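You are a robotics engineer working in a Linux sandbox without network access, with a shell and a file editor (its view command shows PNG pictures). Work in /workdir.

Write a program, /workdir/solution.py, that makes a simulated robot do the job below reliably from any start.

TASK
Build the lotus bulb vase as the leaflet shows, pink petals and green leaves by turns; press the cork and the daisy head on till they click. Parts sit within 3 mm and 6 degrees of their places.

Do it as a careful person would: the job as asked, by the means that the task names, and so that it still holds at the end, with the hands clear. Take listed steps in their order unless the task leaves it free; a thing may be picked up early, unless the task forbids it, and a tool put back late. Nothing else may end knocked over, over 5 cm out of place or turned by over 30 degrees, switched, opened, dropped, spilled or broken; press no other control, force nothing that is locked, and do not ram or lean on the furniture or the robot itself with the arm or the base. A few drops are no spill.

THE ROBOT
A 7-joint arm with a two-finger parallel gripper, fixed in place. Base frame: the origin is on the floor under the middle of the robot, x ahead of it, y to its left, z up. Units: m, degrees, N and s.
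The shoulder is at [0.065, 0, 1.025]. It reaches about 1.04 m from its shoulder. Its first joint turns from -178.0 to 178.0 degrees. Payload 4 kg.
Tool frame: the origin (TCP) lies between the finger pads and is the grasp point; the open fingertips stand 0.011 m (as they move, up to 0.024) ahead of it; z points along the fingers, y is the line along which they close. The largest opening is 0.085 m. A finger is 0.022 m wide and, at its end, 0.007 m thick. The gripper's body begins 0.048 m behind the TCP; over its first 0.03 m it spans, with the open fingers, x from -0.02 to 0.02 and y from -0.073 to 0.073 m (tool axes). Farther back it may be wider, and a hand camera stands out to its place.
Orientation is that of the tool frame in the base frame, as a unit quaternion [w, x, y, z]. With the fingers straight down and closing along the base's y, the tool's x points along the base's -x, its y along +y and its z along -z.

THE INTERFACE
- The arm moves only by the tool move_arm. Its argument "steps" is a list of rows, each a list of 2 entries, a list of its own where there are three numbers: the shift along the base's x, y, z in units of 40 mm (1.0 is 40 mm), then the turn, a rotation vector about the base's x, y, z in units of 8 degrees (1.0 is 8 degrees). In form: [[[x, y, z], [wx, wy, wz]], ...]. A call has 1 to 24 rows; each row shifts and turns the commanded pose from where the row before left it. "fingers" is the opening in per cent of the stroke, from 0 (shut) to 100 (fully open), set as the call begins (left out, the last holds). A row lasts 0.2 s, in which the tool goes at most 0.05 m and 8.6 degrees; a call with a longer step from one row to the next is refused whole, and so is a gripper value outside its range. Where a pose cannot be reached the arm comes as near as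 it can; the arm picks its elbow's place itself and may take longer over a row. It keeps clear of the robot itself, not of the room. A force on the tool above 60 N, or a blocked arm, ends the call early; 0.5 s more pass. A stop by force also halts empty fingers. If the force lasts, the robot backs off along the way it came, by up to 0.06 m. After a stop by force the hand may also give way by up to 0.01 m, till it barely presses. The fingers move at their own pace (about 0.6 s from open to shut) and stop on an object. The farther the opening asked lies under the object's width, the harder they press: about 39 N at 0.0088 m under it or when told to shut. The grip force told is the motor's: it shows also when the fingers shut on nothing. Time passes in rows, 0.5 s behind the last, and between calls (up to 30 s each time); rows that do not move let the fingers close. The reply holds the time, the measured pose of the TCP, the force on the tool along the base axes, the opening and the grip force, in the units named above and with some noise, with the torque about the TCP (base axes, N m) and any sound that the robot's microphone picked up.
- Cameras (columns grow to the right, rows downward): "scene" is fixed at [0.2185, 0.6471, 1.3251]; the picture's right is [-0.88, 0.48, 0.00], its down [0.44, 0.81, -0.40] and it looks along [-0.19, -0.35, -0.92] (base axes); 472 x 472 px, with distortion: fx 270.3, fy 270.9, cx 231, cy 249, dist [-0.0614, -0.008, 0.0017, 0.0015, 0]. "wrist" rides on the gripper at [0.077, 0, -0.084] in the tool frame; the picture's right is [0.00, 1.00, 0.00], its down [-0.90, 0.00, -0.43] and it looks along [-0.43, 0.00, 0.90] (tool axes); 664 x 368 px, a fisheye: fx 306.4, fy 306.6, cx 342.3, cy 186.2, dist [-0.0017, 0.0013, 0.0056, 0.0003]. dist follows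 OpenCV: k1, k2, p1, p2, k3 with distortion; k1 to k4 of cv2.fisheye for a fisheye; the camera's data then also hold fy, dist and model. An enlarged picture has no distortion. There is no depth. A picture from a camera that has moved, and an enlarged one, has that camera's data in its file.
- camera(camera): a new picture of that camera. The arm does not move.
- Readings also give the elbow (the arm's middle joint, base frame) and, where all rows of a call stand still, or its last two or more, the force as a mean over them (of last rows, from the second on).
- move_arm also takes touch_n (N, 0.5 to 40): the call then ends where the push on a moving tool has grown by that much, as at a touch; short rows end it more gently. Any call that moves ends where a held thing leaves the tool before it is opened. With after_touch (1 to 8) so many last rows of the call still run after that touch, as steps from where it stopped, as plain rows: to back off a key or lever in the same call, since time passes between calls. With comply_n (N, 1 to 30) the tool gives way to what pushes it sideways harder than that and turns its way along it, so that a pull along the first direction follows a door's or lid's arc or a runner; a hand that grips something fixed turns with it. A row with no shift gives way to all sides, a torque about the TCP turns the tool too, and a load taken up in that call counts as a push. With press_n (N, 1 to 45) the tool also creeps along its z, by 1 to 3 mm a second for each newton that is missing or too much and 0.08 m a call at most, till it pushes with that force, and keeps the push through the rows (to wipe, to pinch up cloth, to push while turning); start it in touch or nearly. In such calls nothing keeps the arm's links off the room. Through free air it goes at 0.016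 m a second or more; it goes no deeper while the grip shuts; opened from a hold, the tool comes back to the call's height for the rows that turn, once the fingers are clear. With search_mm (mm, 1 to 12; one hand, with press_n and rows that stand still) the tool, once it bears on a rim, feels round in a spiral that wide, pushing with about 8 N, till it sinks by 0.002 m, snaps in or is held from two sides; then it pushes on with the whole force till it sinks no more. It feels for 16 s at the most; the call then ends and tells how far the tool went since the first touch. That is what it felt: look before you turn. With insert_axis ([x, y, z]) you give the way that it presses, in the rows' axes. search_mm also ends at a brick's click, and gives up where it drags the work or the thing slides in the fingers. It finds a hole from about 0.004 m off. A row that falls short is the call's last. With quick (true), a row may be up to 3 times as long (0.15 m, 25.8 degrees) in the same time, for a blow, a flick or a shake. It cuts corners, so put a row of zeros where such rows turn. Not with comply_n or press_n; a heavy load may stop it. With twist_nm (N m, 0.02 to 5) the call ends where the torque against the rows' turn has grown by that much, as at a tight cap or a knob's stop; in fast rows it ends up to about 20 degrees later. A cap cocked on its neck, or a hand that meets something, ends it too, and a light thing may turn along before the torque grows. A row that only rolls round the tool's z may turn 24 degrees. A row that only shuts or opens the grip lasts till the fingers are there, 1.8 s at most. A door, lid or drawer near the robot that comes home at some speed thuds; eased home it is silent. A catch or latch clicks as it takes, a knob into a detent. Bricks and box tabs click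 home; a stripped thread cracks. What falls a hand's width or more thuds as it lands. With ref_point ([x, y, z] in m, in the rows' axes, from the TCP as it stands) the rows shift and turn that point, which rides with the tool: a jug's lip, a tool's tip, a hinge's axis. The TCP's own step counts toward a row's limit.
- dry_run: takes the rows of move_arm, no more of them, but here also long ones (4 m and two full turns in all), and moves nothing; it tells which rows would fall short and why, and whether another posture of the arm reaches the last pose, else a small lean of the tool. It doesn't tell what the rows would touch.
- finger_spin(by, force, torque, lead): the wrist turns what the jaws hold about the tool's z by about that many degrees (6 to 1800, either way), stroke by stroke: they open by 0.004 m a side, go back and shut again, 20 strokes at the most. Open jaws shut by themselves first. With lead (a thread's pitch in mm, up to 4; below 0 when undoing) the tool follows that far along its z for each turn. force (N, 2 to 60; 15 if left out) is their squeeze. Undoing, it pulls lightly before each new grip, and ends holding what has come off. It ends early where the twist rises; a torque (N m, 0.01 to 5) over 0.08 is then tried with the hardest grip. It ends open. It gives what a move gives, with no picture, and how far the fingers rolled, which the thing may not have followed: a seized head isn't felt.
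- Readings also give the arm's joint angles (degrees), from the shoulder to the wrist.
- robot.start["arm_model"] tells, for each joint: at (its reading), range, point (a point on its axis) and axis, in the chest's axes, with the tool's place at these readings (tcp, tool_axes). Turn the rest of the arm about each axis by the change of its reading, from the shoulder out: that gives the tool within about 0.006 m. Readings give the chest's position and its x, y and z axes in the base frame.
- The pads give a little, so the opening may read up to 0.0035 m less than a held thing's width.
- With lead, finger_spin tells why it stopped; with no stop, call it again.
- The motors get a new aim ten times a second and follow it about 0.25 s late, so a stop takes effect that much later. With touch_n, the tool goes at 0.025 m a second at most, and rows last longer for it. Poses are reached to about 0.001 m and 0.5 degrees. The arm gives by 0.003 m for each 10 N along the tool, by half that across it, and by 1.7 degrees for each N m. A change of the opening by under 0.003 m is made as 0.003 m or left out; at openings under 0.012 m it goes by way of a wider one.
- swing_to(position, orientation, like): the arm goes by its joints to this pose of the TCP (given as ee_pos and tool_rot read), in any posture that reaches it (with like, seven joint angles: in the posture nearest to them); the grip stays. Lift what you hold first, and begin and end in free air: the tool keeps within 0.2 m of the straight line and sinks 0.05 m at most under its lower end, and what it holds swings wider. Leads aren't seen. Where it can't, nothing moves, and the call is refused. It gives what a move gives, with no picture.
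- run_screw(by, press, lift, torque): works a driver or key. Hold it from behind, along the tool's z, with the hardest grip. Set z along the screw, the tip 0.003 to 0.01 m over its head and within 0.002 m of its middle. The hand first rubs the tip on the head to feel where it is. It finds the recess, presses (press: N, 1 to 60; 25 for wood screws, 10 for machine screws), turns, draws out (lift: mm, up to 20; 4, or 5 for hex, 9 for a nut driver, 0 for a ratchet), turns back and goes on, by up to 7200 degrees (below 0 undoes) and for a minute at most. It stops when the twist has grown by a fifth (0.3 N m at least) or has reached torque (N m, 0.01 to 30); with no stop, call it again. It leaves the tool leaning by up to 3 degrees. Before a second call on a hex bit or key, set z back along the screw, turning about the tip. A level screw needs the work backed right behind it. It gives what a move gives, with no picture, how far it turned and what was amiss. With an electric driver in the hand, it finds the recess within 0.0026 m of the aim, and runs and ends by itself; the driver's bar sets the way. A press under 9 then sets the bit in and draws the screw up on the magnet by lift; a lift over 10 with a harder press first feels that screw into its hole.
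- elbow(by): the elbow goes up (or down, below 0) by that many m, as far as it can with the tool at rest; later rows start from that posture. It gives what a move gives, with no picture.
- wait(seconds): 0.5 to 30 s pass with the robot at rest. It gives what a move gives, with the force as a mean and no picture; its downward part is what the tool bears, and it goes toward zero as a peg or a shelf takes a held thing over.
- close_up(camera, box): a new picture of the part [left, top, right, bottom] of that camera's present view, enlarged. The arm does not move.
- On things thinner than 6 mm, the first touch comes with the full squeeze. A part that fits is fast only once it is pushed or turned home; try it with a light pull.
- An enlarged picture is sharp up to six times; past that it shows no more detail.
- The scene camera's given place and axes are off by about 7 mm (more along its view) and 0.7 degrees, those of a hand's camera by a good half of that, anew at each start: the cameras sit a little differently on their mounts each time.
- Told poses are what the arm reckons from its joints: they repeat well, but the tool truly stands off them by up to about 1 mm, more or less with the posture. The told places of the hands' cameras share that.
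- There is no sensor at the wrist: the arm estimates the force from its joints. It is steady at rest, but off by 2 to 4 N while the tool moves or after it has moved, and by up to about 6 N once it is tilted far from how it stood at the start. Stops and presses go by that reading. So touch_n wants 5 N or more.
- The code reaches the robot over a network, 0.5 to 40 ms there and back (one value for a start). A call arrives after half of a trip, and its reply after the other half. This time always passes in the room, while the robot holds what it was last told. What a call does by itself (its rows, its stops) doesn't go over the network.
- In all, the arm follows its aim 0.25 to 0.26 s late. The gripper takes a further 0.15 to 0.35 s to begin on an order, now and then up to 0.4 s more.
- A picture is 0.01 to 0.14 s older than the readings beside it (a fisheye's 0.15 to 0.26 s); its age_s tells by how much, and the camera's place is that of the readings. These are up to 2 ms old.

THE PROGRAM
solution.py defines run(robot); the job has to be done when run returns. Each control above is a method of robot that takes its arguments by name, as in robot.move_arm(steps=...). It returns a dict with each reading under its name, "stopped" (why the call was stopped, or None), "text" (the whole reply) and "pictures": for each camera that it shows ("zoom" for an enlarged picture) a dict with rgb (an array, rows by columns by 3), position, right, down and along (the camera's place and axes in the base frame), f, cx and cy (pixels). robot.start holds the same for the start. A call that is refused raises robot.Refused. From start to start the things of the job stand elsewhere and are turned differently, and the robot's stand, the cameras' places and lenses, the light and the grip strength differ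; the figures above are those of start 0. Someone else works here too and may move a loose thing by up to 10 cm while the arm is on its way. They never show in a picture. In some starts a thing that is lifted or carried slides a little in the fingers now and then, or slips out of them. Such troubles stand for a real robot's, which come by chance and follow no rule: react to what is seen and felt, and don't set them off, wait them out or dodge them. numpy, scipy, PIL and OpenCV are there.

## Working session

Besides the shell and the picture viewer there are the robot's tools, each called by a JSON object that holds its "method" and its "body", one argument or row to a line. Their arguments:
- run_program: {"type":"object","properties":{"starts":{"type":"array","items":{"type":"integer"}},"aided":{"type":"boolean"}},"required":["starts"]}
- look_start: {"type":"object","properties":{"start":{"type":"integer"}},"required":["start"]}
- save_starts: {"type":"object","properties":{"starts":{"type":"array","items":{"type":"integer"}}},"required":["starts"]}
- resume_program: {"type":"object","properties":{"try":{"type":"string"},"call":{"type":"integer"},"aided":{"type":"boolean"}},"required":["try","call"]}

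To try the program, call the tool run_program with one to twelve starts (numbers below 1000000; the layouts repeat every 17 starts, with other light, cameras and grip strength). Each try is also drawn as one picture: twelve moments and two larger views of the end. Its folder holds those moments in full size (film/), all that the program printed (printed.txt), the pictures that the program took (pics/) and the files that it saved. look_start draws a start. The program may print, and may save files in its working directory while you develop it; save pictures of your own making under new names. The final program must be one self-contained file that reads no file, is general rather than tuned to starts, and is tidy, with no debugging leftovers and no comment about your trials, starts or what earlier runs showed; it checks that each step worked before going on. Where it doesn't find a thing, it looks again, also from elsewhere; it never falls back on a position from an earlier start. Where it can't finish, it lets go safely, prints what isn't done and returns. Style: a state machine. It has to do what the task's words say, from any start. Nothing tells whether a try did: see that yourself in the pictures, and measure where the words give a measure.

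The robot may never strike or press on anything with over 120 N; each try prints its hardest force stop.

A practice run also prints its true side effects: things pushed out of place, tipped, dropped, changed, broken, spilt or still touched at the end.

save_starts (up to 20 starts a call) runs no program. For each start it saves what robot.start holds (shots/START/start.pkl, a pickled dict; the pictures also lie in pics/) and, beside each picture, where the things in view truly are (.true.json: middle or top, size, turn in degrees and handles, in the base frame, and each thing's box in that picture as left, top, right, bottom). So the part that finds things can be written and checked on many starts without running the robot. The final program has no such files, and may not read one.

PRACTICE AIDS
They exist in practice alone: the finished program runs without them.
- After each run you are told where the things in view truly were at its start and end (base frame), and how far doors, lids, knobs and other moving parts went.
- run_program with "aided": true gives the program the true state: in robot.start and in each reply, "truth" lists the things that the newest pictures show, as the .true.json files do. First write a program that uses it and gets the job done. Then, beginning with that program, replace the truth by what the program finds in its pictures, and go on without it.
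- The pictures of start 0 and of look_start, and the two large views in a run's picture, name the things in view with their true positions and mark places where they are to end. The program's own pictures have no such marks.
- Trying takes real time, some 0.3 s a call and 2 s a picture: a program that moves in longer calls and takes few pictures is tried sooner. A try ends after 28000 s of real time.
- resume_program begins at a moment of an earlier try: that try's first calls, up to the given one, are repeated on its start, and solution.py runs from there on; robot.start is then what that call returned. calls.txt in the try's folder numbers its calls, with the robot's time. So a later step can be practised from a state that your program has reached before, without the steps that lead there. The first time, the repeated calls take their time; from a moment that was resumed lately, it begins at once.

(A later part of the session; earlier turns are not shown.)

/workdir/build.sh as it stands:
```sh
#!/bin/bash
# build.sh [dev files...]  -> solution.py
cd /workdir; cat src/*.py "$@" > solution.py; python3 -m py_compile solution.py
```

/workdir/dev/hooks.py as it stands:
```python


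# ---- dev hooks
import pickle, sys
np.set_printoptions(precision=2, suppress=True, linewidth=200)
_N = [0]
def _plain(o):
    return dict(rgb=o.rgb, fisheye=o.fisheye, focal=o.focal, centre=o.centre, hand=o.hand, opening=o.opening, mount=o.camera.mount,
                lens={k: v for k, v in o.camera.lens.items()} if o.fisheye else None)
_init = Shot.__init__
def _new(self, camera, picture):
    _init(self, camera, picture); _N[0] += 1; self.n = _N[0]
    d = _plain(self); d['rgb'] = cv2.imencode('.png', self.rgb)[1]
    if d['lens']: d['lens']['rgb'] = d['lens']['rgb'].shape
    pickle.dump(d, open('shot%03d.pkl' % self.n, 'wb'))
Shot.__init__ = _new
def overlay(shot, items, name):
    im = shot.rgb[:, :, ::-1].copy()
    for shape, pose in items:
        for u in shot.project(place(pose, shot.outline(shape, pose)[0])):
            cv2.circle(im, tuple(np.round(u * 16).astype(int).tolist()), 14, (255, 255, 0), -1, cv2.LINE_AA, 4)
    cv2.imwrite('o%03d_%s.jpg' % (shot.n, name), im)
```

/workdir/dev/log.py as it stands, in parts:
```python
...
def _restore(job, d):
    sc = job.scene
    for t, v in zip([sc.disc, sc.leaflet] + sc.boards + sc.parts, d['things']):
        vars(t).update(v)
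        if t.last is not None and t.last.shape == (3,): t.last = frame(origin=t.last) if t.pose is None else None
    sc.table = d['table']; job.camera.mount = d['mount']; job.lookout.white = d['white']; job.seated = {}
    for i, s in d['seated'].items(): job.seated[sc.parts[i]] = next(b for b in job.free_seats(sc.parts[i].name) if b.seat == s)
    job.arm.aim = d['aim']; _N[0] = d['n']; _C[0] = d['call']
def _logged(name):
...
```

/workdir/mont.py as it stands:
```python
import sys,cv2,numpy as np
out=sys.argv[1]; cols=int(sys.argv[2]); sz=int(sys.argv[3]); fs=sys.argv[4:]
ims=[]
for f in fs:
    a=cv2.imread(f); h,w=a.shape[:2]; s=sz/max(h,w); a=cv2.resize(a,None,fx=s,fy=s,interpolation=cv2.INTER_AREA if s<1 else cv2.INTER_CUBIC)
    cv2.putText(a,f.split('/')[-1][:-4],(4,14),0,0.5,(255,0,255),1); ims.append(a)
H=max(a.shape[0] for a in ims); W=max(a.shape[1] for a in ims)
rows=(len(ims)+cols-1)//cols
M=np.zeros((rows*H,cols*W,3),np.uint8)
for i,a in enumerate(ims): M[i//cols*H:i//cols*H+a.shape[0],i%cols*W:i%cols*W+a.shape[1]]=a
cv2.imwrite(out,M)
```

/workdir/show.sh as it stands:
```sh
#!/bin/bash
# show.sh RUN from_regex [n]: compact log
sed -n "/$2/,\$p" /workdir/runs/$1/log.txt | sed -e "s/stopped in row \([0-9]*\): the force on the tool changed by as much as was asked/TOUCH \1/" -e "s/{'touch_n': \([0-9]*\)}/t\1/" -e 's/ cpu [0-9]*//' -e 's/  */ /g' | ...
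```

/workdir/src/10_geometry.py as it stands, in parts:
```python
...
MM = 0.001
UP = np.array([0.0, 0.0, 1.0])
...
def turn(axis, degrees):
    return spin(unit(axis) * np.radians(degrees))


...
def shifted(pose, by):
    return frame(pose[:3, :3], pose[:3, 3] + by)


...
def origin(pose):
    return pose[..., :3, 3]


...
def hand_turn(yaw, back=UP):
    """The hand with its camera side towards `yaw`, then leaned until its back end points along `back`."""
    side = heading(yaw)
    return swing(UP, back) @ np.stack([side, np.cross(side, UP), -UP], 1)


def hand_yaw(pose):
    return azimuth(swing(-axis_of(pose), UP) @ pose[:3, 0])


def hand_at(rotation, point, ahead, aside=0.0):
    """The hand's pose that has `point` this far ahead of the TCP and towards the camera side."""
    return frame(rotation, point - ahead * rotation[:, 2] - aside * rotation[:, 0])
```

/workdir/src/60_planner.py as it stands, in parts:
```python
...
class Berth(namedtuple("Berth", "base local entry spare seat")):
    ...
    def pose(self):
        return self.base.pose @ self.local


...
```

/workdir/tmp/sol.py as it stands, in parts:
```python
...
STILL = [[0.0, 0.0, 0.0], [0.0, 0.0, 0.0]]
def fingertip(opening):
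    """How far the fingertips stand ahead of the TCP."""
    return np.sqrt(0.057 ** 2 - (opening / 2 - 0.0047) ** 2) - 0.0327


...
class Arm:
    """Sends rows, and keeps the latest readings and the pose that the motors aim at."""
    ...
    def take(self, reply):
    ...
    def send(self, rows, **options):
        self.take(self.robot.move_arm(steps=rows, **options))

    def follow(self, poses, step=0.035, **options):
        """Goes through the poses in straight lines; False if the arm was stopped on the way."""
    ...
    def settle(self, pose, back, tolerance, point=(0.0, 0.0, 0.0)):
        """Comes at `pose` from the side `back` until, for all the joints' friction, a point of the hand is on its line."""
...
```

{"method": "resume_program", "body": {
  "try": "028_start11",
  "call": 312
}}

```text
start 11: the program ran to its end; ended at 1047 s after 319 calls; force stops 0; side effects: none; picture: runs/030_start11/film.png
truly, at the start (base frame, m): slotted lotus disc middle [0.491, 0.338, 0.774], turned -47.0 degrees; pink craft stick petal middle [0.219, 0.482, 0.812], turned 44.0 degrees; green craft stick leaf middle [0.288, 0.412, 0.801], turned 44.0 degrees; pink craft stick petal middle [0.311, 0.502, 0.812], turned 44.0 degrees; green craft stick leaf middle [0.253, 0.448, 0.801], turned 44.0 degrees; pink craft stick petal middle [0.324, 0.374, 0.812], turned 44.0 degrees; green craft stick leaf middle [0.275, 0.539, 0.801], turned 44.0 degrees; pink craft stick petal middle [0.381, 0.43, 0.812], turned 44.0 degrees; green craft stick leaf middle [0.345, 0.467, 0.801], turned 44.0 degrees; large pearl ring middle [0.523, 0.121, 0.779], turned -45.0 degrees; dabbed bulb middle [0.602, 0.191, 0.825], turned -45.0 degrees; small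 pearl ring middle [0.572, 0.071, 0.778], turned -45.0 degrees; cork middle [0.673, 0.051, 0.779], turned -107.0 degrees; daisy head middle [0.701, 0.203, 0.771], turned -134.0 degrees; petal board middle [0.299, 0.457, 0.769], turned -46.0 degrees; lotus leaflet middle [0.617, 0.547, 0.893], turned -53.0 degrees
truly, at the end (base frame, m): slotted lotus disc middle [0.491, 0.338, 0.774], turned -47.0 degrees; pink craft stick petal middle [0.446, 0.295, 0.807], turned -47.0 degrees; green craft stick leaf middle [0.292, 0.418, 0.801], turned 43.0 degrees; pink craft stick petal middle [0.263, 0.525, 0.779], turned 42.0 degrees; green craft stick leaf middle [0.258, 0.455, 0.801], turned 43.0 degrees; pink craft stick petal middle [0.448, 0.384, 0.807], turned 43.0 degrees; green craft stick leaf middle [0.282, 0.546, 0.801], turned 43.0 degrees; pink craft stick petal middle [0.535, 0.292, 0.807], turned 43.0 degrees; green craft stick leaf middle [0.35, 0.473, 0.801], turned 43.0 degrees; large pearl ring middle [0.491, 0.338, 0.784], turned -40.0 degrees; dabbed bulb middle [0.492, 0.339, 0.833], turned -31.0 degrees; small pearl ring middle [0.492, 0.339, 0.857], turned -53.0 degrees; flower stem middle [0.661, 0.152, 0.807], turned -45.0 degrees; cork middle [0.492, 0.339, 0.889], turned -128.0 degrees; daisy head middle [0.701, 0.203, 0.771], turned -134.0 degrees; petal board middle [0.304, 0.464, 0.769], turned -47.0 degrees
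truly, parts that move: turntable plate turns from 0 (shut) to 360 (open) degrees: -0 at the start, -0 to -0 on the way, -0 at the end
333 Setback: the fingers missed the petal
358 Setback: the fingers missed the petal
386 Setback: the fingers missed the petal
411 Setback: the fingers missed the petal
433 Setback: the fingers missed the petal
457 Setback: the fingers missed the petal
480 Setback: the fingers missed the petal
503 Setback: the fingers missed the petal
528 Setback: the fingers missed the petal
552 Setback: the fingers missed the petal
576 Setback: the fingers missed the petal
600 Setback: the fingers missed the petal
627 Setback: the fingers missed the petal
Not done: petal, leaf, leaf, leaf, leaf, stem, daisy.
calls 630 shots 118 cpu 54
```

```bash
cd /workdir; ./show.sh 030_start11 CHOOSE 44
```

```text
CHOOSE #312
LOCATE petal #312
 study petal True 0.85/0.42 [256.8 509.5 782.6] axis az 125 tilt 88.4 x tilt 96.2 sunk -0.9 from [283. 442. 986.] shots [66, 67, 68]
APPROACH petal #321
 plan w18 cost 4.00 lean 15->15 roll -142->-109 final ('table', None) [ 0. 27.2 19.6] pitch 75 open 32
 confirm petal True 0.93/0.79 [256.9 511.1 781.7] tilt 88.0 moved [0.1 1.6 0. ] shot 69
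GRASP petal #325
 #327 5 t7 z810.7 F [-1.6, 0.0, 0.6] w32.0 0.0 | | 
 #331 3 t7 z808.8 F [-0.1, -0.2, -0.3] w32.0 0.1 | | 
 #332 7 t8 z805.9 F [-0.7, -1.6, 1.0] w32.0 0.6 | TOUCH 7 | 
RECOVER petal #333 the fingers missed the petal
STAND_BACK petal #333
LOCATE petal #336
 study petal True 1.06/0.81 [258.8 516.9 779.9] axis az 133 tilt 89.3 x tilt 92.1 sunk 0.6 from [257. 511. 782.] shots [70, 71, 72]
APPROACH petal #347
 plan w18 cost 4.00 lean 2->0 roll -115->58 final ('table', None) [ 0. 25.1 24. ] pitch 90 open 32
 confirm petal True 1.07/0.80 [259.2 516.7 780.5] tilt 89.8 moved [ 0.4 -0.2 0. ] shot 73
GRASP petal #352
 #354 5 t7 z808.8 F [-0.3, 0.0, 1.3] w32.0 0.1 | | 
 #356 3 t7 z805.5 F [-1.2, -0.6, 0.5] w32.0 0.0 | | 
 #357 6 t8 z802.5 F [-1.4, -1.1, 4.9] w32.0 0.5 | | 
RECOVER petal #358 the fingers missed the petal
STAND_BACK petal #358
LOCATE petal #361
 study petal True 0.99/0.62 [260.5 519.5 780. ] axis az 133 tilt 89.4 x tilt 89.5 sunk 0.2 from [259. 517. 781.] shots [74, 75, 76]
APPROACH petal #371
 plan w18 cost 4.00 lean 1->0 roll -113->-88 final ('table', None) [ 0. 25.1 24. ] pitch 90 open 32
 confirm petal True 1.06/0.80 [260.6 519.8 780.3] tilt 90.0 moved [0.1 0.4 0.1] shot 77
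GRASP petal #376
 #378 5 t7 z808.9 F [0.5, 0.0, 1.0] w32.3 0.1 | | 
 #384 2 t7 z805.5 F [-0.7, -0.1, 1.4] w32.3 0.0 | | 
 #385 7 t8 z801.7 F [-0.2, -1.8, 6.3] w32.3 0.5 | | 
 #386 3 {'fingers': 10.588235294117649} z804.0 F [-1.0, -1.0, 8.2] w8.8 0.1 | | 
RECOVER petal #386 the fingers missed the petal
STAND_BACK petal #386
LOCATE petal #389
 study petal True 0.96/0.60 [261.4 520.4 780. ] axis az 133 tilt 89.4 x tilt 89.8 sunk 0.2 from [261. 520. 780.] shots [78, 79, 80]
APPROACH petal #399
 plan w18 cost 5.00 lean 1->0 roll 67->92 final ('table', None) [ -0. -25.1 24. ] pitch 90 open 32
 confirm petal True 1.04/0.89 [261.6 520.4 780.2] tilt 89.1 moved [0.1 0.1 0. ] shot 81
GRASP petal #404
 #406 5 t7 z808.5 F [0.2, 0.1, 2.6] w32.0 0.0 | | 
 #409 2 t7 z804.6 F [-0.4, 0.4, 1.0] w32.0 0.0 | | 
```

```bash
cd /workdir; sed -n 329,336p runs/030_start11/calls.txt; ls runs/030_start11/o0[67]*; python3 mont.py tmp/m.png 4 400 runs/030_start11/o06[6-9]* runs/030_start11/o07[0-3]*
```

```text
329 509.6 s move_arm
330 511.7 s move_arm
331 513.8 s move_arm
332 514.9 s move_arm
333 517.2 s move_arm
334 518.9 s move_arm
335 520.4 s move_arm
336 522.1 s move_arm
runs/030_start11/o066_s_petal.jpg
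runs/030_start11/o067_s_petal.jpg
runs/030_start11/o068_s_petal.jpg
runs/030_start11/o069_c_petal.jpg
runs/030_start11/o070_s_petal.jpg
runs/030_start11/o071_s_petal.jpg
runs/030_start11/o072_s_petal.jpg
runs/030_start11/o073_c_petal.jpg
runs/030_start11/o074_s_petal.jpg
runs/030_start11/o075_s_petal.jpg
runs/030_start11/o076_s_petal.jpg
runs/030_start11/o077_c_petal.jpg
runs/030_start11/o078_s_petal.jpg
runs/030_start11/o079_s_petal.jpg
```

View /workdir/tmp/m.png

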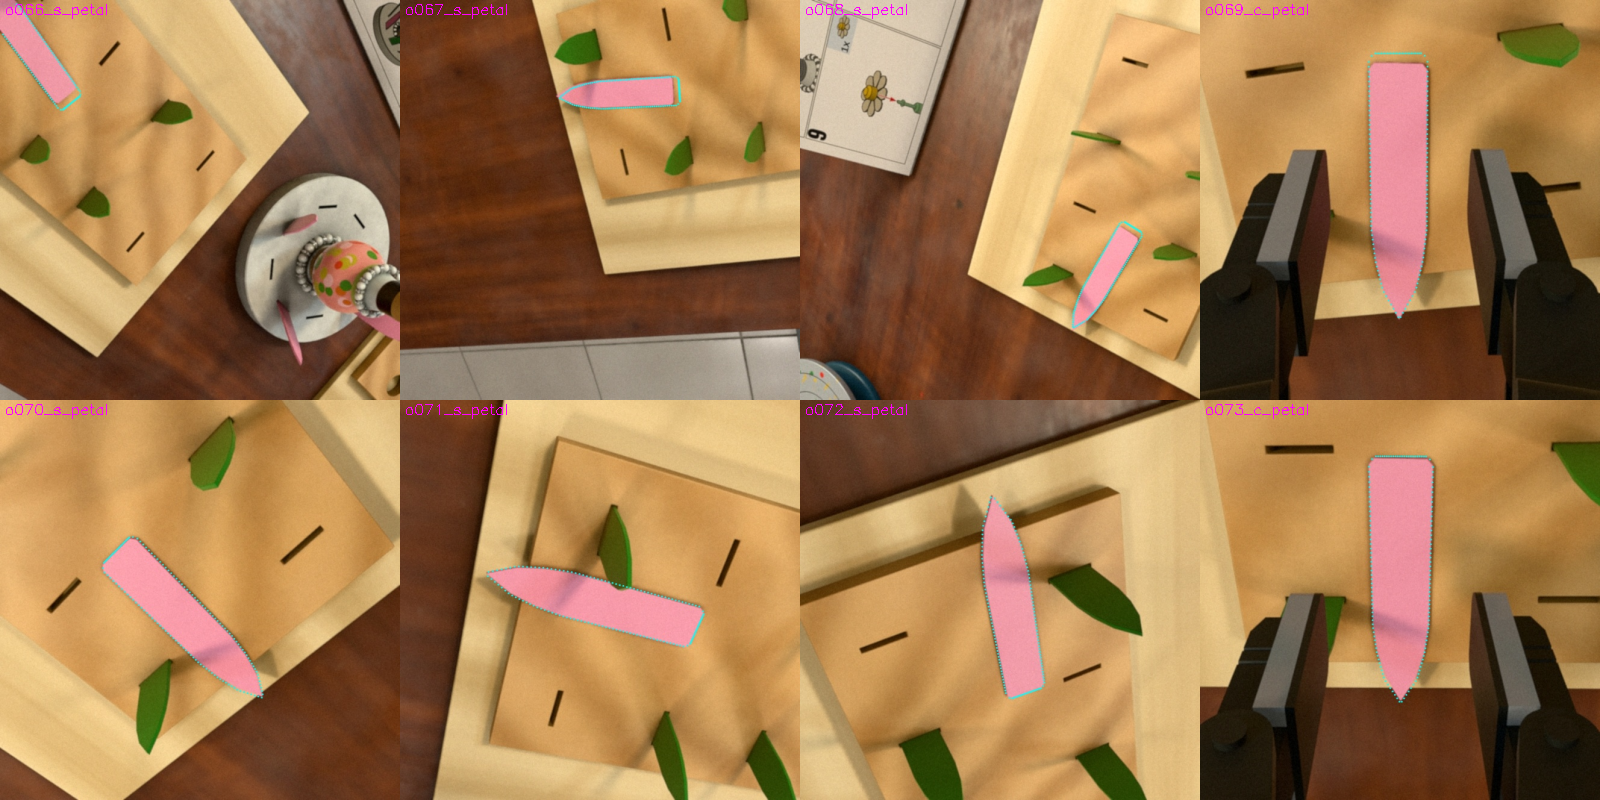

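```bash
cd /workdir; cat > dev/t_pinch.py <<'E'

def run(robot):
    STILL3 = [STILL] * 3
    def tell(tag, r): print(tag, 'z%.1f' % (r['ee_pos'][2] * 1000), r['ft_force'], 'w%.1f' % (r['grip_width'] * 1000), r['grasp_force'], r['stopped'] or '')
    def grip(w): r = robot.move_arm(steps=STILL3, fingers=w / .85); tell('grip %g' % w, r); return r
    def dz(d, n=2): r = robot.move_arm(steps=[[[0, 0, d / 40 / n], [0, 0, 0]]] * n + [STILL] * 2); tell('dz %g' % d, r); return r
    def pic(): robot.close_up(camera='wrist', box=[290, 215, 400, 325])
    pic()
    for w in (26, 22, 18.9, 15.8): grip(w)
    pic()
    grip(12)
    pic()
    dz(4); dz(4); dz(6); pic()
E
./build.sh dev/t_pinch.py
```

```text
(no output)
```

{"method": "resume_program", "body": {
  "try": "030_start11",
  "call": 385
}}

```text
start 11: the program ran to its end; ended at 622 s after 12 calls; force stops 0; side effects: none; picture: runs/031_start11/film.png
truly, at the start (base frame, m): slotted lotus disc middle [0.491, 0.338, 0.774], turned -47.0 degrees; pink craft stick petal middle [0.219, 0.482, 0.812], turned 44.0 degrees; green craft stick leaf middle [0.288, 0.412, 0.801], turned 44.0 degrees; pink craft stick petal middle [0.311, 0.502, 0.812], turned 44.0 degrees; green craft stick leaf middle [0.253, 0.448, 0.801], turned 44.0 degrees; pink craft stick petal middle [0.324, 0.374, 0.812], turned 44.0 degrees; green craft stick leaf middle [0.275, 0.539, 0.801], turned 44.0 degrees; pink craft stick petal middle [0.381, 0.43, 0.812], turned 44.0 degrees; green craft stick leaf middle [0.345, 0.467, 0.801], turned 44.0 degrees; large pearl ring middle [0.523, 0.121, 0.779], turned -45.0 degrees; dabbed bulb middle [0.602, 0.191, 0.825], turned -45.0 degrees; small pearl ring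 middle [0.572, 0.071, 0.778], turned -45.0 degrees; cork middle [0.673, 0.051, 0.779], turned -107.0 degrees; daisy head middle [0.701, 0.203, 0.771], turned -134.0 degrees; petal board middle [0.299, 0.457, 0.769], turned -46.0 degrees; lotus leaflet middle [0.617, 0.547, 0.893], turned -53.0 degrees
truly, at the end (base frame, m): slotted lotus disc middle [0.491, 0.338, 0.774], turned -47.0 degrees; pink craft stick petal middle [0.446, 0.295, 0.807], turned -47.0 degrees; green craft stick leaf middle [0.289, 0.414, 0.801], turned 44.0 degrees; pink craft stick petal middle [0.26, 0.52, 0.779], turned 43.0 degrees; green craft stick leaf middle [0.255, 0.451, 0.801], turned 44.0 degrees; green craft stick leaf middle [0.278, 0.542, 0.801], turned 44.0 degrees; pink craft stick petal middle [0.535, 0.292, 0.807], turned 43.0 degrees; green craft stick leaf middle [0.347, 0.47, 0.801], turned 44.0 degrees; large pearl ring middle [0.491, 0.338, 0.784], turned -40.0 degrees; dabbed bulb middle [0.492, 0.339, 0.833], turned -31.0 degrees; small pearl ring middle [0.492, 0.339, 0.857], turned -53.0 degrees; cork middle [0.492, 0.339, 0.889], turned -128.0 degrees; daisy head middle [0.701, 0.203, 0.771], turned -134.0 degrees; petal board middle [0.301, 0.46, 0.769], turned -46.0 degrees; lotus leaflet middle [0.617, 0.547, 0.893], turned -53.0 degrees; sanding block middle [0.102, 0.824, 0.775], turned -45.0 degrees
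grip 26 z805.3 [-0.7, -0.1, 1.4] w26.5 0.1 
grip 22 z805.4 [-0.7, -0.1, 1.3] w22.4 0.0 
grip 18.9 z805.4 [-0.7, -0.2, 1.3] w18.4 0.0 
grip 15.8 z805.4 [-0.7, -0.1, 1.4] w15.6 0.0 
grip 12 z805.4 [-0.8, -0.2, 1.4] w12.2 0.2 
dz 4 z809.4 [0.3, -1.2, 0.3] w12.2 0.0 
dz 4 z813.3 [-0.3, -1.2, -0.9] w12.2 0.0 
dz 6 z820.1 [-0.5, -0.3, -1.6] w12.2 0.0
```

```bash
cd /workdir; sed -i "s/_N\[0\] = d\['n'\]; _C\[0\] = d\['call'\]/_N[0] = d['n']; _C[0] = d['call'] + 1/" dev/log.py; echo ok
```

```text
ok
```

{"method": "resume_program", "body": {
  "try": "030_start11",
  "call": 386
}}

```text
start 11: the program ran to its end; ended at 625 s after 12 calls; force stops 0; side effects: none; picture: runs/032_start11/film.png
truly, at the start (base frame, m): slotted lotus disc middle [0.491, 0.338, 0.774], turned -47.0 degrees; pink craft stick petal middle [0.219, 0.482, 0.812], turned 44.0 degrees; green craft stick leaf middle [0.288, 0.412, 0.801], turned 44.0 degrees; pink craft stick petal middle [0.311, 0.502, 0.812], turned 44.0 degrees; green craft stick leaf middle [0.253, 0.448, 0.801], turned 44.0 degrees; pink craft stick petal middle [0.324, 0.374, 0.812], turned 44.0 degrees; green craft stick leaf middle [0.275, 0.539, 0.801], turned 44.0 degrees; pink craft stick petal middle [0.381, 0.43, 0.812], turned 44.0 degrees; green craft stick leaf middle [0.345, 0.467, 0.801], turned 44.0 degrees; large pearl ring middle [0.523, 0.121, 0.779], turned -45.0 degrees; dabbed bulb middle [0.602, 0.191, 0.825], turned -45.0 degrees; small pearl ring middle [0.572, 0.071, 0.778], turned -45.0 degrees; cork middle [0.673, 0.051, 0.779], turned -107.0 degrees; daisy head middle [0.701, 0.203, 0.771], turned -134.0 degrees; petal board middle [0.299, 0.457, 0.769], turned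 -46.0 degrees; lotus leaflet middle [0.617, 0.547, 0.893], turned -53.0 degrees
truly, at the end (base frame, m): slotted lotus disc middle [0.491, 0.338, 0.774], turned -47.0 degrees; pink craft stick petal middle [0.446, 0.295, 0.807], turned -47.0 degrees; green craft stick leaf middle [0.289, 0.414, 0.801], turned 44.0 degrees; pink craft stick petal middle [0.26, 0.519, 0.779], turned 43.0 degrees; green craft stick leaf middle [0.255, 0.45, 0.801], turned 44.0 degrees; green craft stick leaf middle [0.278, 0.542, 0.801], turned 44.0 degrees; pink craft stick petal middle [0.535, 0.292, 0.807], turned 43.0 degrees; green craft stick leaf middle [0.347, 0.47, 0.801], turned 44.0 degrees; large pearl ring middle [0.491, 0.338, 0.784], turned -40.0 degrees; dabbed bulb middle [0.492, 0.339, 0.833], turned -31.0 degrees; small pearl ring middle [0.492, 0.339, 0.857], turned -53.0 degrees; cork middle [0.492, 0.339, 0.889], turned -128.0 degrees; daisy head middle [0.701, 0.203, 0.771], turned -134.0 degrees; petal board middle [0.301, 0.46, 0.769], turned -46.0 degrees; lotus leaflet middle [0.617, 0.547, 0.893], turned -53.0 degrees; sanding block middle [0.102, 0.824, 0.775], turned -45.0 degrees
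grip 26 z802.2 [1.0, 0.2, 4.1] w26.5 0.2 
grip 22 z802.6 [0.1, 0.0, 4.3] w21.8 0.1 
grip 18.9 z802.7 [-0.7, 0.8, 5.2] w19.0 0.6 
grip 15.8 z803.3 [0.0, -1.5, 7.5] w16.3 0.4 
grip 12 z804.1 [-1.0, 0.4, 6.5] w12.2 0.1 
dz 4 z804.3 [-0.5, 1.0, 2.4] w12.2 0.2 
dz 4 z807.4 [-2.3, 0.5, -1.3] w12.2 0.1 
dz 6 z813.4 [-1.6, -0.1, -1.4] w12.2 0.2
```

```bash
cd /workdir; ls runs/032_start11/pics/*zoom.png | tail -4; python3 mont.py tmp/m.png 2 664 $(ls runs/032_start11/pics/*zoom.png | tail -4)
```

```text
runs/032_start11/pics/435_zoom.png
runs/032_start11/pics/440_zoom.png
runs/032_start11/pics/442_zoom.png
runs/032_start11/pics/446_zoom.png
```

View /workdir/tmp/m.png

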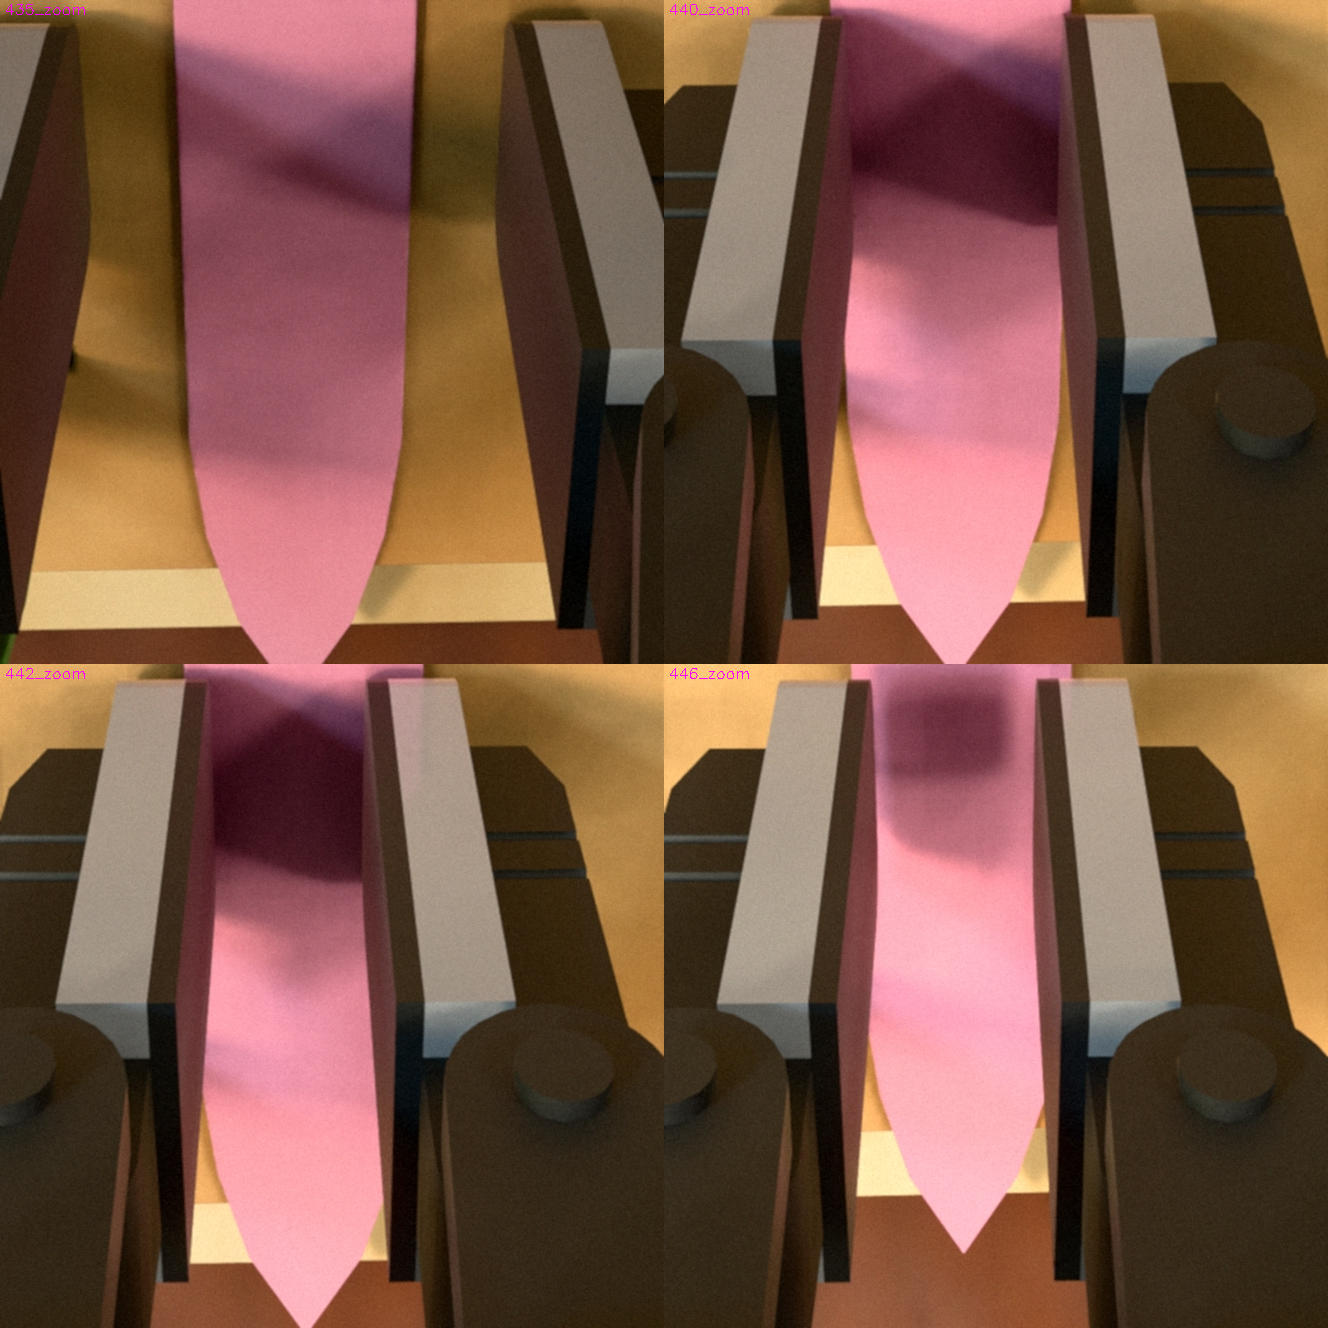

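```bash
cd /workdir; cat > dev/t_pinch.py <<'E'

def run(robot):
    np.set_printoptions(precision=1, suppress=True)
    arm = Arm.__new__(Arm); arm.robot = robot; arm.clicked = False; arm.take(robot.wait(seconds=.5)); arm.aim = arm.pose
    P = arm.pose; floor = P[2, 3] - fingertip(.032); spot = np.r_[origin(P)[:2], floor]
    def G():
        r = robot.wait(seconds=.5); arm.take(r); return 'z%.1f F%.0f w%.1f g%.0f' % (r['ee_pos'][2] * 1000, r['ft_force'][2], r['grip_width'] * 1000, r['grasp_force'])
    arm.follow([shifted(P, 8 * MM * UP)], step=4 * MM)
    for pitch, roll, press, w in [(0, 0, 1, 14), (0, 0, 12, 14), (0, 0, 20, 14), (8, 0, 6, 14), (-8, 0, 6, 14), (25, 0, 6, 14), (-25, 0, 6, 14), (-25, 0, 14, 14), (0, 2, 6, 14), (0, -2, 6, 14), (0, 0, 6, 0)]:
        R = hand_turn(hand_yaw(P)) @ turn([0, 1, 0], pitch) @ turn([1, 0, 0], roll)
        low = 11 * MM * np.sign(-R[2, 0]) * (pitch != 0)
        H = hand_at(R, spot, fingertip(.024), low)
        arm.grip(.024); arm.follow([shifted(H, 6 * MM * UP)], step=4 * MM); arm.settle(shifted(H, 4 * MM * UP), UP, .4 * MM)
        arm.follow([shifted(H, -press * MM * UP / 1.5)], step=2 * MM)
        a = G(); h = (arm.pose[2, 3] - H[2, 3]) * 1000; arm.grip(w * MM); b = G()
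        got = arm.opening > .0165
        arm.send([[[0, 0, (press / 1.5 + 6) / 5 / 40], [0, 0, 0]]] * 5 + [STILL]); c = G()
        print(pitch, roll, press, '| %.1f' % h, a, '|', b, '|', c)
        if arm.opening > .0165:
            robot.close_up(camera='wrist', box=[270, 195, 420, 345])
            arm.send([[[0, 0, -5.5 / 3 / 40], [0, 0, 0]]] * 3 + [STILL]); arm.grip(.024)
        arm.aim = arm.pose; arm.follow([shifted(arm.pose, 5 * MM * UP)], step=4 * MM)
E
./build.sh dev/t_pinch.py
```

```text
(no output)
```

{"method": "resume_program", "body": {
  "try": "030_start11",
  "call": 386
}}

```text
start 11: the program ran to its end; ended at 794 s after 134 calls; force stops 0; side effects: none; picture: runs/033_start11/film.png
truly, at the start (base frame, m): slotted lotus disc middle [0.491, 0.338, 0.774], turned -47.0 degrees; pink craft stick petal middle [0.219, 0.482, 0.812], turned 44.0 degrees; green craft stick leaf middle [0.288, 0.412, 0.801], turned 44.0 degrees; pink craft stick petal middle [0.311, 0.502, 0.812], turned 44.0 degrees; green craft stick leaf middle [0.253, 0.448, 0.801], turned 44.0 degrees; pink craft stick petal middle [0.324, 0.374, 0.812], turned 44.0 degrees; green craft stick leaf middle [0.275, 0.539, 0.801], turned 44.0 degrees; pink craft stick petal middle [0.381, 0.43, 0.812], turned 44.0 degrees; green craft stick leaf middle [0.345, 0.467, 0.801], turned 44.0 degrees; large pearl ring middle [0.523, 0.121, 0.779], turned -45.0 degrees; dabbed bulb middle [0.602, 0.191, 0.825], turned -45.0 degrees; small pearl ring middle [0.572, 0.071, 0.778], turned -45.0 degrees; cork middle [0.673, 0.051, 0.779], turned -107.0 degrees; daisy head middle [0.701, 0.203, 0.771], turned -134.0 degrees; petal board middle [0.299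, 0.457, 0.769], turned -46.0 degrees; lotus leaflet middle [0.617, 0.547, 0.893], turned -53.0 degrees
truly, at the end (base frame, m): slotted lotus disc middle [0.491, 0.338, 0.774], turned -47.0 degrees; pink craft stick petal middle [0.446, 0.295, 0.807], turned -47.0 degrees; green craft stick leaf middle [0.29, 0.415, 0.801], turned 44.0 degrees; pink craft stick petal middle [0.262, 0.52, 0.779], turned 43.0 degrees; green craft stick leaf middle [0.256, 0.451, 0.801], turned 44.0 degrees; green craft stick leaf middle [0.279, 0.543, 0.801], turned 44.0 degrees; pink craft stick petal middle [0.535, 0.292, 0.807], turned 43.0 degrees; green craft stick leaf middle [0.348, 0.471, 0.801], turned 44.0 degrees; large pearl ring middle [0.491, 0.338, 0.784], turned -40.0 degrees; dabbed bulb middle [0.492, 0.339, 0.833], turned -31.0 degrees; small pearl ring middle [0.492, 0.339, 0.857], turned -53.0 degrees; cork middle [0.492, 0.339, 0.889], turned -128.0 degrees; daisy head middle [0.701, 0.203, 0.771], turned -134.0 degrees; petal board middle [0.302, 0.461, 0.769], turned -46.0 degrees; lotus leaflet middle [0.617, 0.547, 0.893], turned -53.0 degrees; sanding block middle [0.102, 0.824, 0.775], turned -45.0 degrees
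0 0 1 | 0.3 z802.6 F4 w24.5 g0 | z803.9 F5 w14.3 g0 | z807.8 F-0 w14.3 g0
0 0 12 | 0.0 z802.3 F16 w24.8 g1 | z804.0 F15 w10.9 g2 | z808.3 F0 w14.3 g0
0 0 20 | 0.2 z802.5 F21 w20.7 g3 | z803.8 F22 w11.2 g4 | z808.4 F-2 w13.9 g0
8 0 6 | 0.0 z803.6 F9 w24.5 g1 | z803.8 F8 w17.7 g17 | z808.6 F-0 w17.7 g17
-8 0 6 | 0.2 z803.8 F9 w24.8 g1 | z803.9 F7 w17.7 g18 | z809.6 F-1 w17.7 g17
25 0 6 | 0.3 z805.0 F9 w24.8 g0 | z805.2 F10 w17.7 g18 | z810.5 F-1 w17.7 g19
-25 0 6 | -0.1 z804.6 F10 w24.5 g0 | z804.9 F10 w17.7 g18 | z810.1 F-1 w17.7 g18
-25 0 14 | 0.0 z804.7 F17 w24.8 g2 | z804.7 F16 w17.7 g18 | z810.1 F-1 w17.7 g17
0 2 6 | 0.5 z802.7 F9 w24.8 g1 | z804.2 F11 w13.9 g1 | z808.2 F-1 w13.9 g0
0 -2 6 | 0.2 z802.4 F8 w24.1 g1 | z804.0 F12 w14.3 g0 | z808.0 F-1 w13.9 g0
0 0 6 | -0.1 z802.2 F8 w24.5 g1 | z803.7 F9 w0.0 g29 | z807.8 F-1 w0.0 g28
```

```bash
cd /workdir && ls && wc -l src/*.py && cat build.sh ck.sh show.sh
```

```text
__pycache__
build.sh
cal0.py
cal1.py
ck.sh
dev
ins.py
kin.py
lib0.py
mont.py
pics
prof0.py
runs
shots
show.sh
solution.py
src
start0
t.py
tmp
vis0.py
  149 src/10_geometry.py
  158 src/20_arm.py
  214 src/30_camera.py
  334 src/40_shapes.py
  130 src/50_scene.py
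  217 src/55_finder.py
  176 src/60_planner.py
  195 src/65_lookout.py
  361 src/70_job.py
 1934 total
#!/bin/bash
# build.sh [dev files...]  -> solution.py
cd /workdir; cat src/*.py "$@" > solution.py; python3 -m py_compile solution.py
#!/bin/bash
# ck.sh RUN CALL [extra dev files] -> solution.py that restores the checkpoint (use resume_program try=RUN call=CALL)
cd /workdir; run=$1; call=$2; shift 2
echo "CHECKPOINT = '$(base64 -w0 runs/$run/ck$(printf %03d $call).pkl)'" > tmp/ck.py
./build.sh dev/hooks.py dev/log.py tmp/ck.py "$@"
#!/bin/bash
# show.sh RUN from_regex [n]: compact log
sed -n "/$2/,\$p" /workdir/runs/$1/log.txt | sed -e "s/stopped in row \([0-9]*\): the force on the tool changed by as much as was asked/TOUCH \1/" -e "s/{'touch_n': \([0-9]*\)}/t\1/" -e 's/ cpu [0-9]*//' -e 's/  */ /g' | awk '/^ at /{printf "%s",$0; next}{printf "\n%s",$0}' | cut -c1-190 | head -${3:-60}
```

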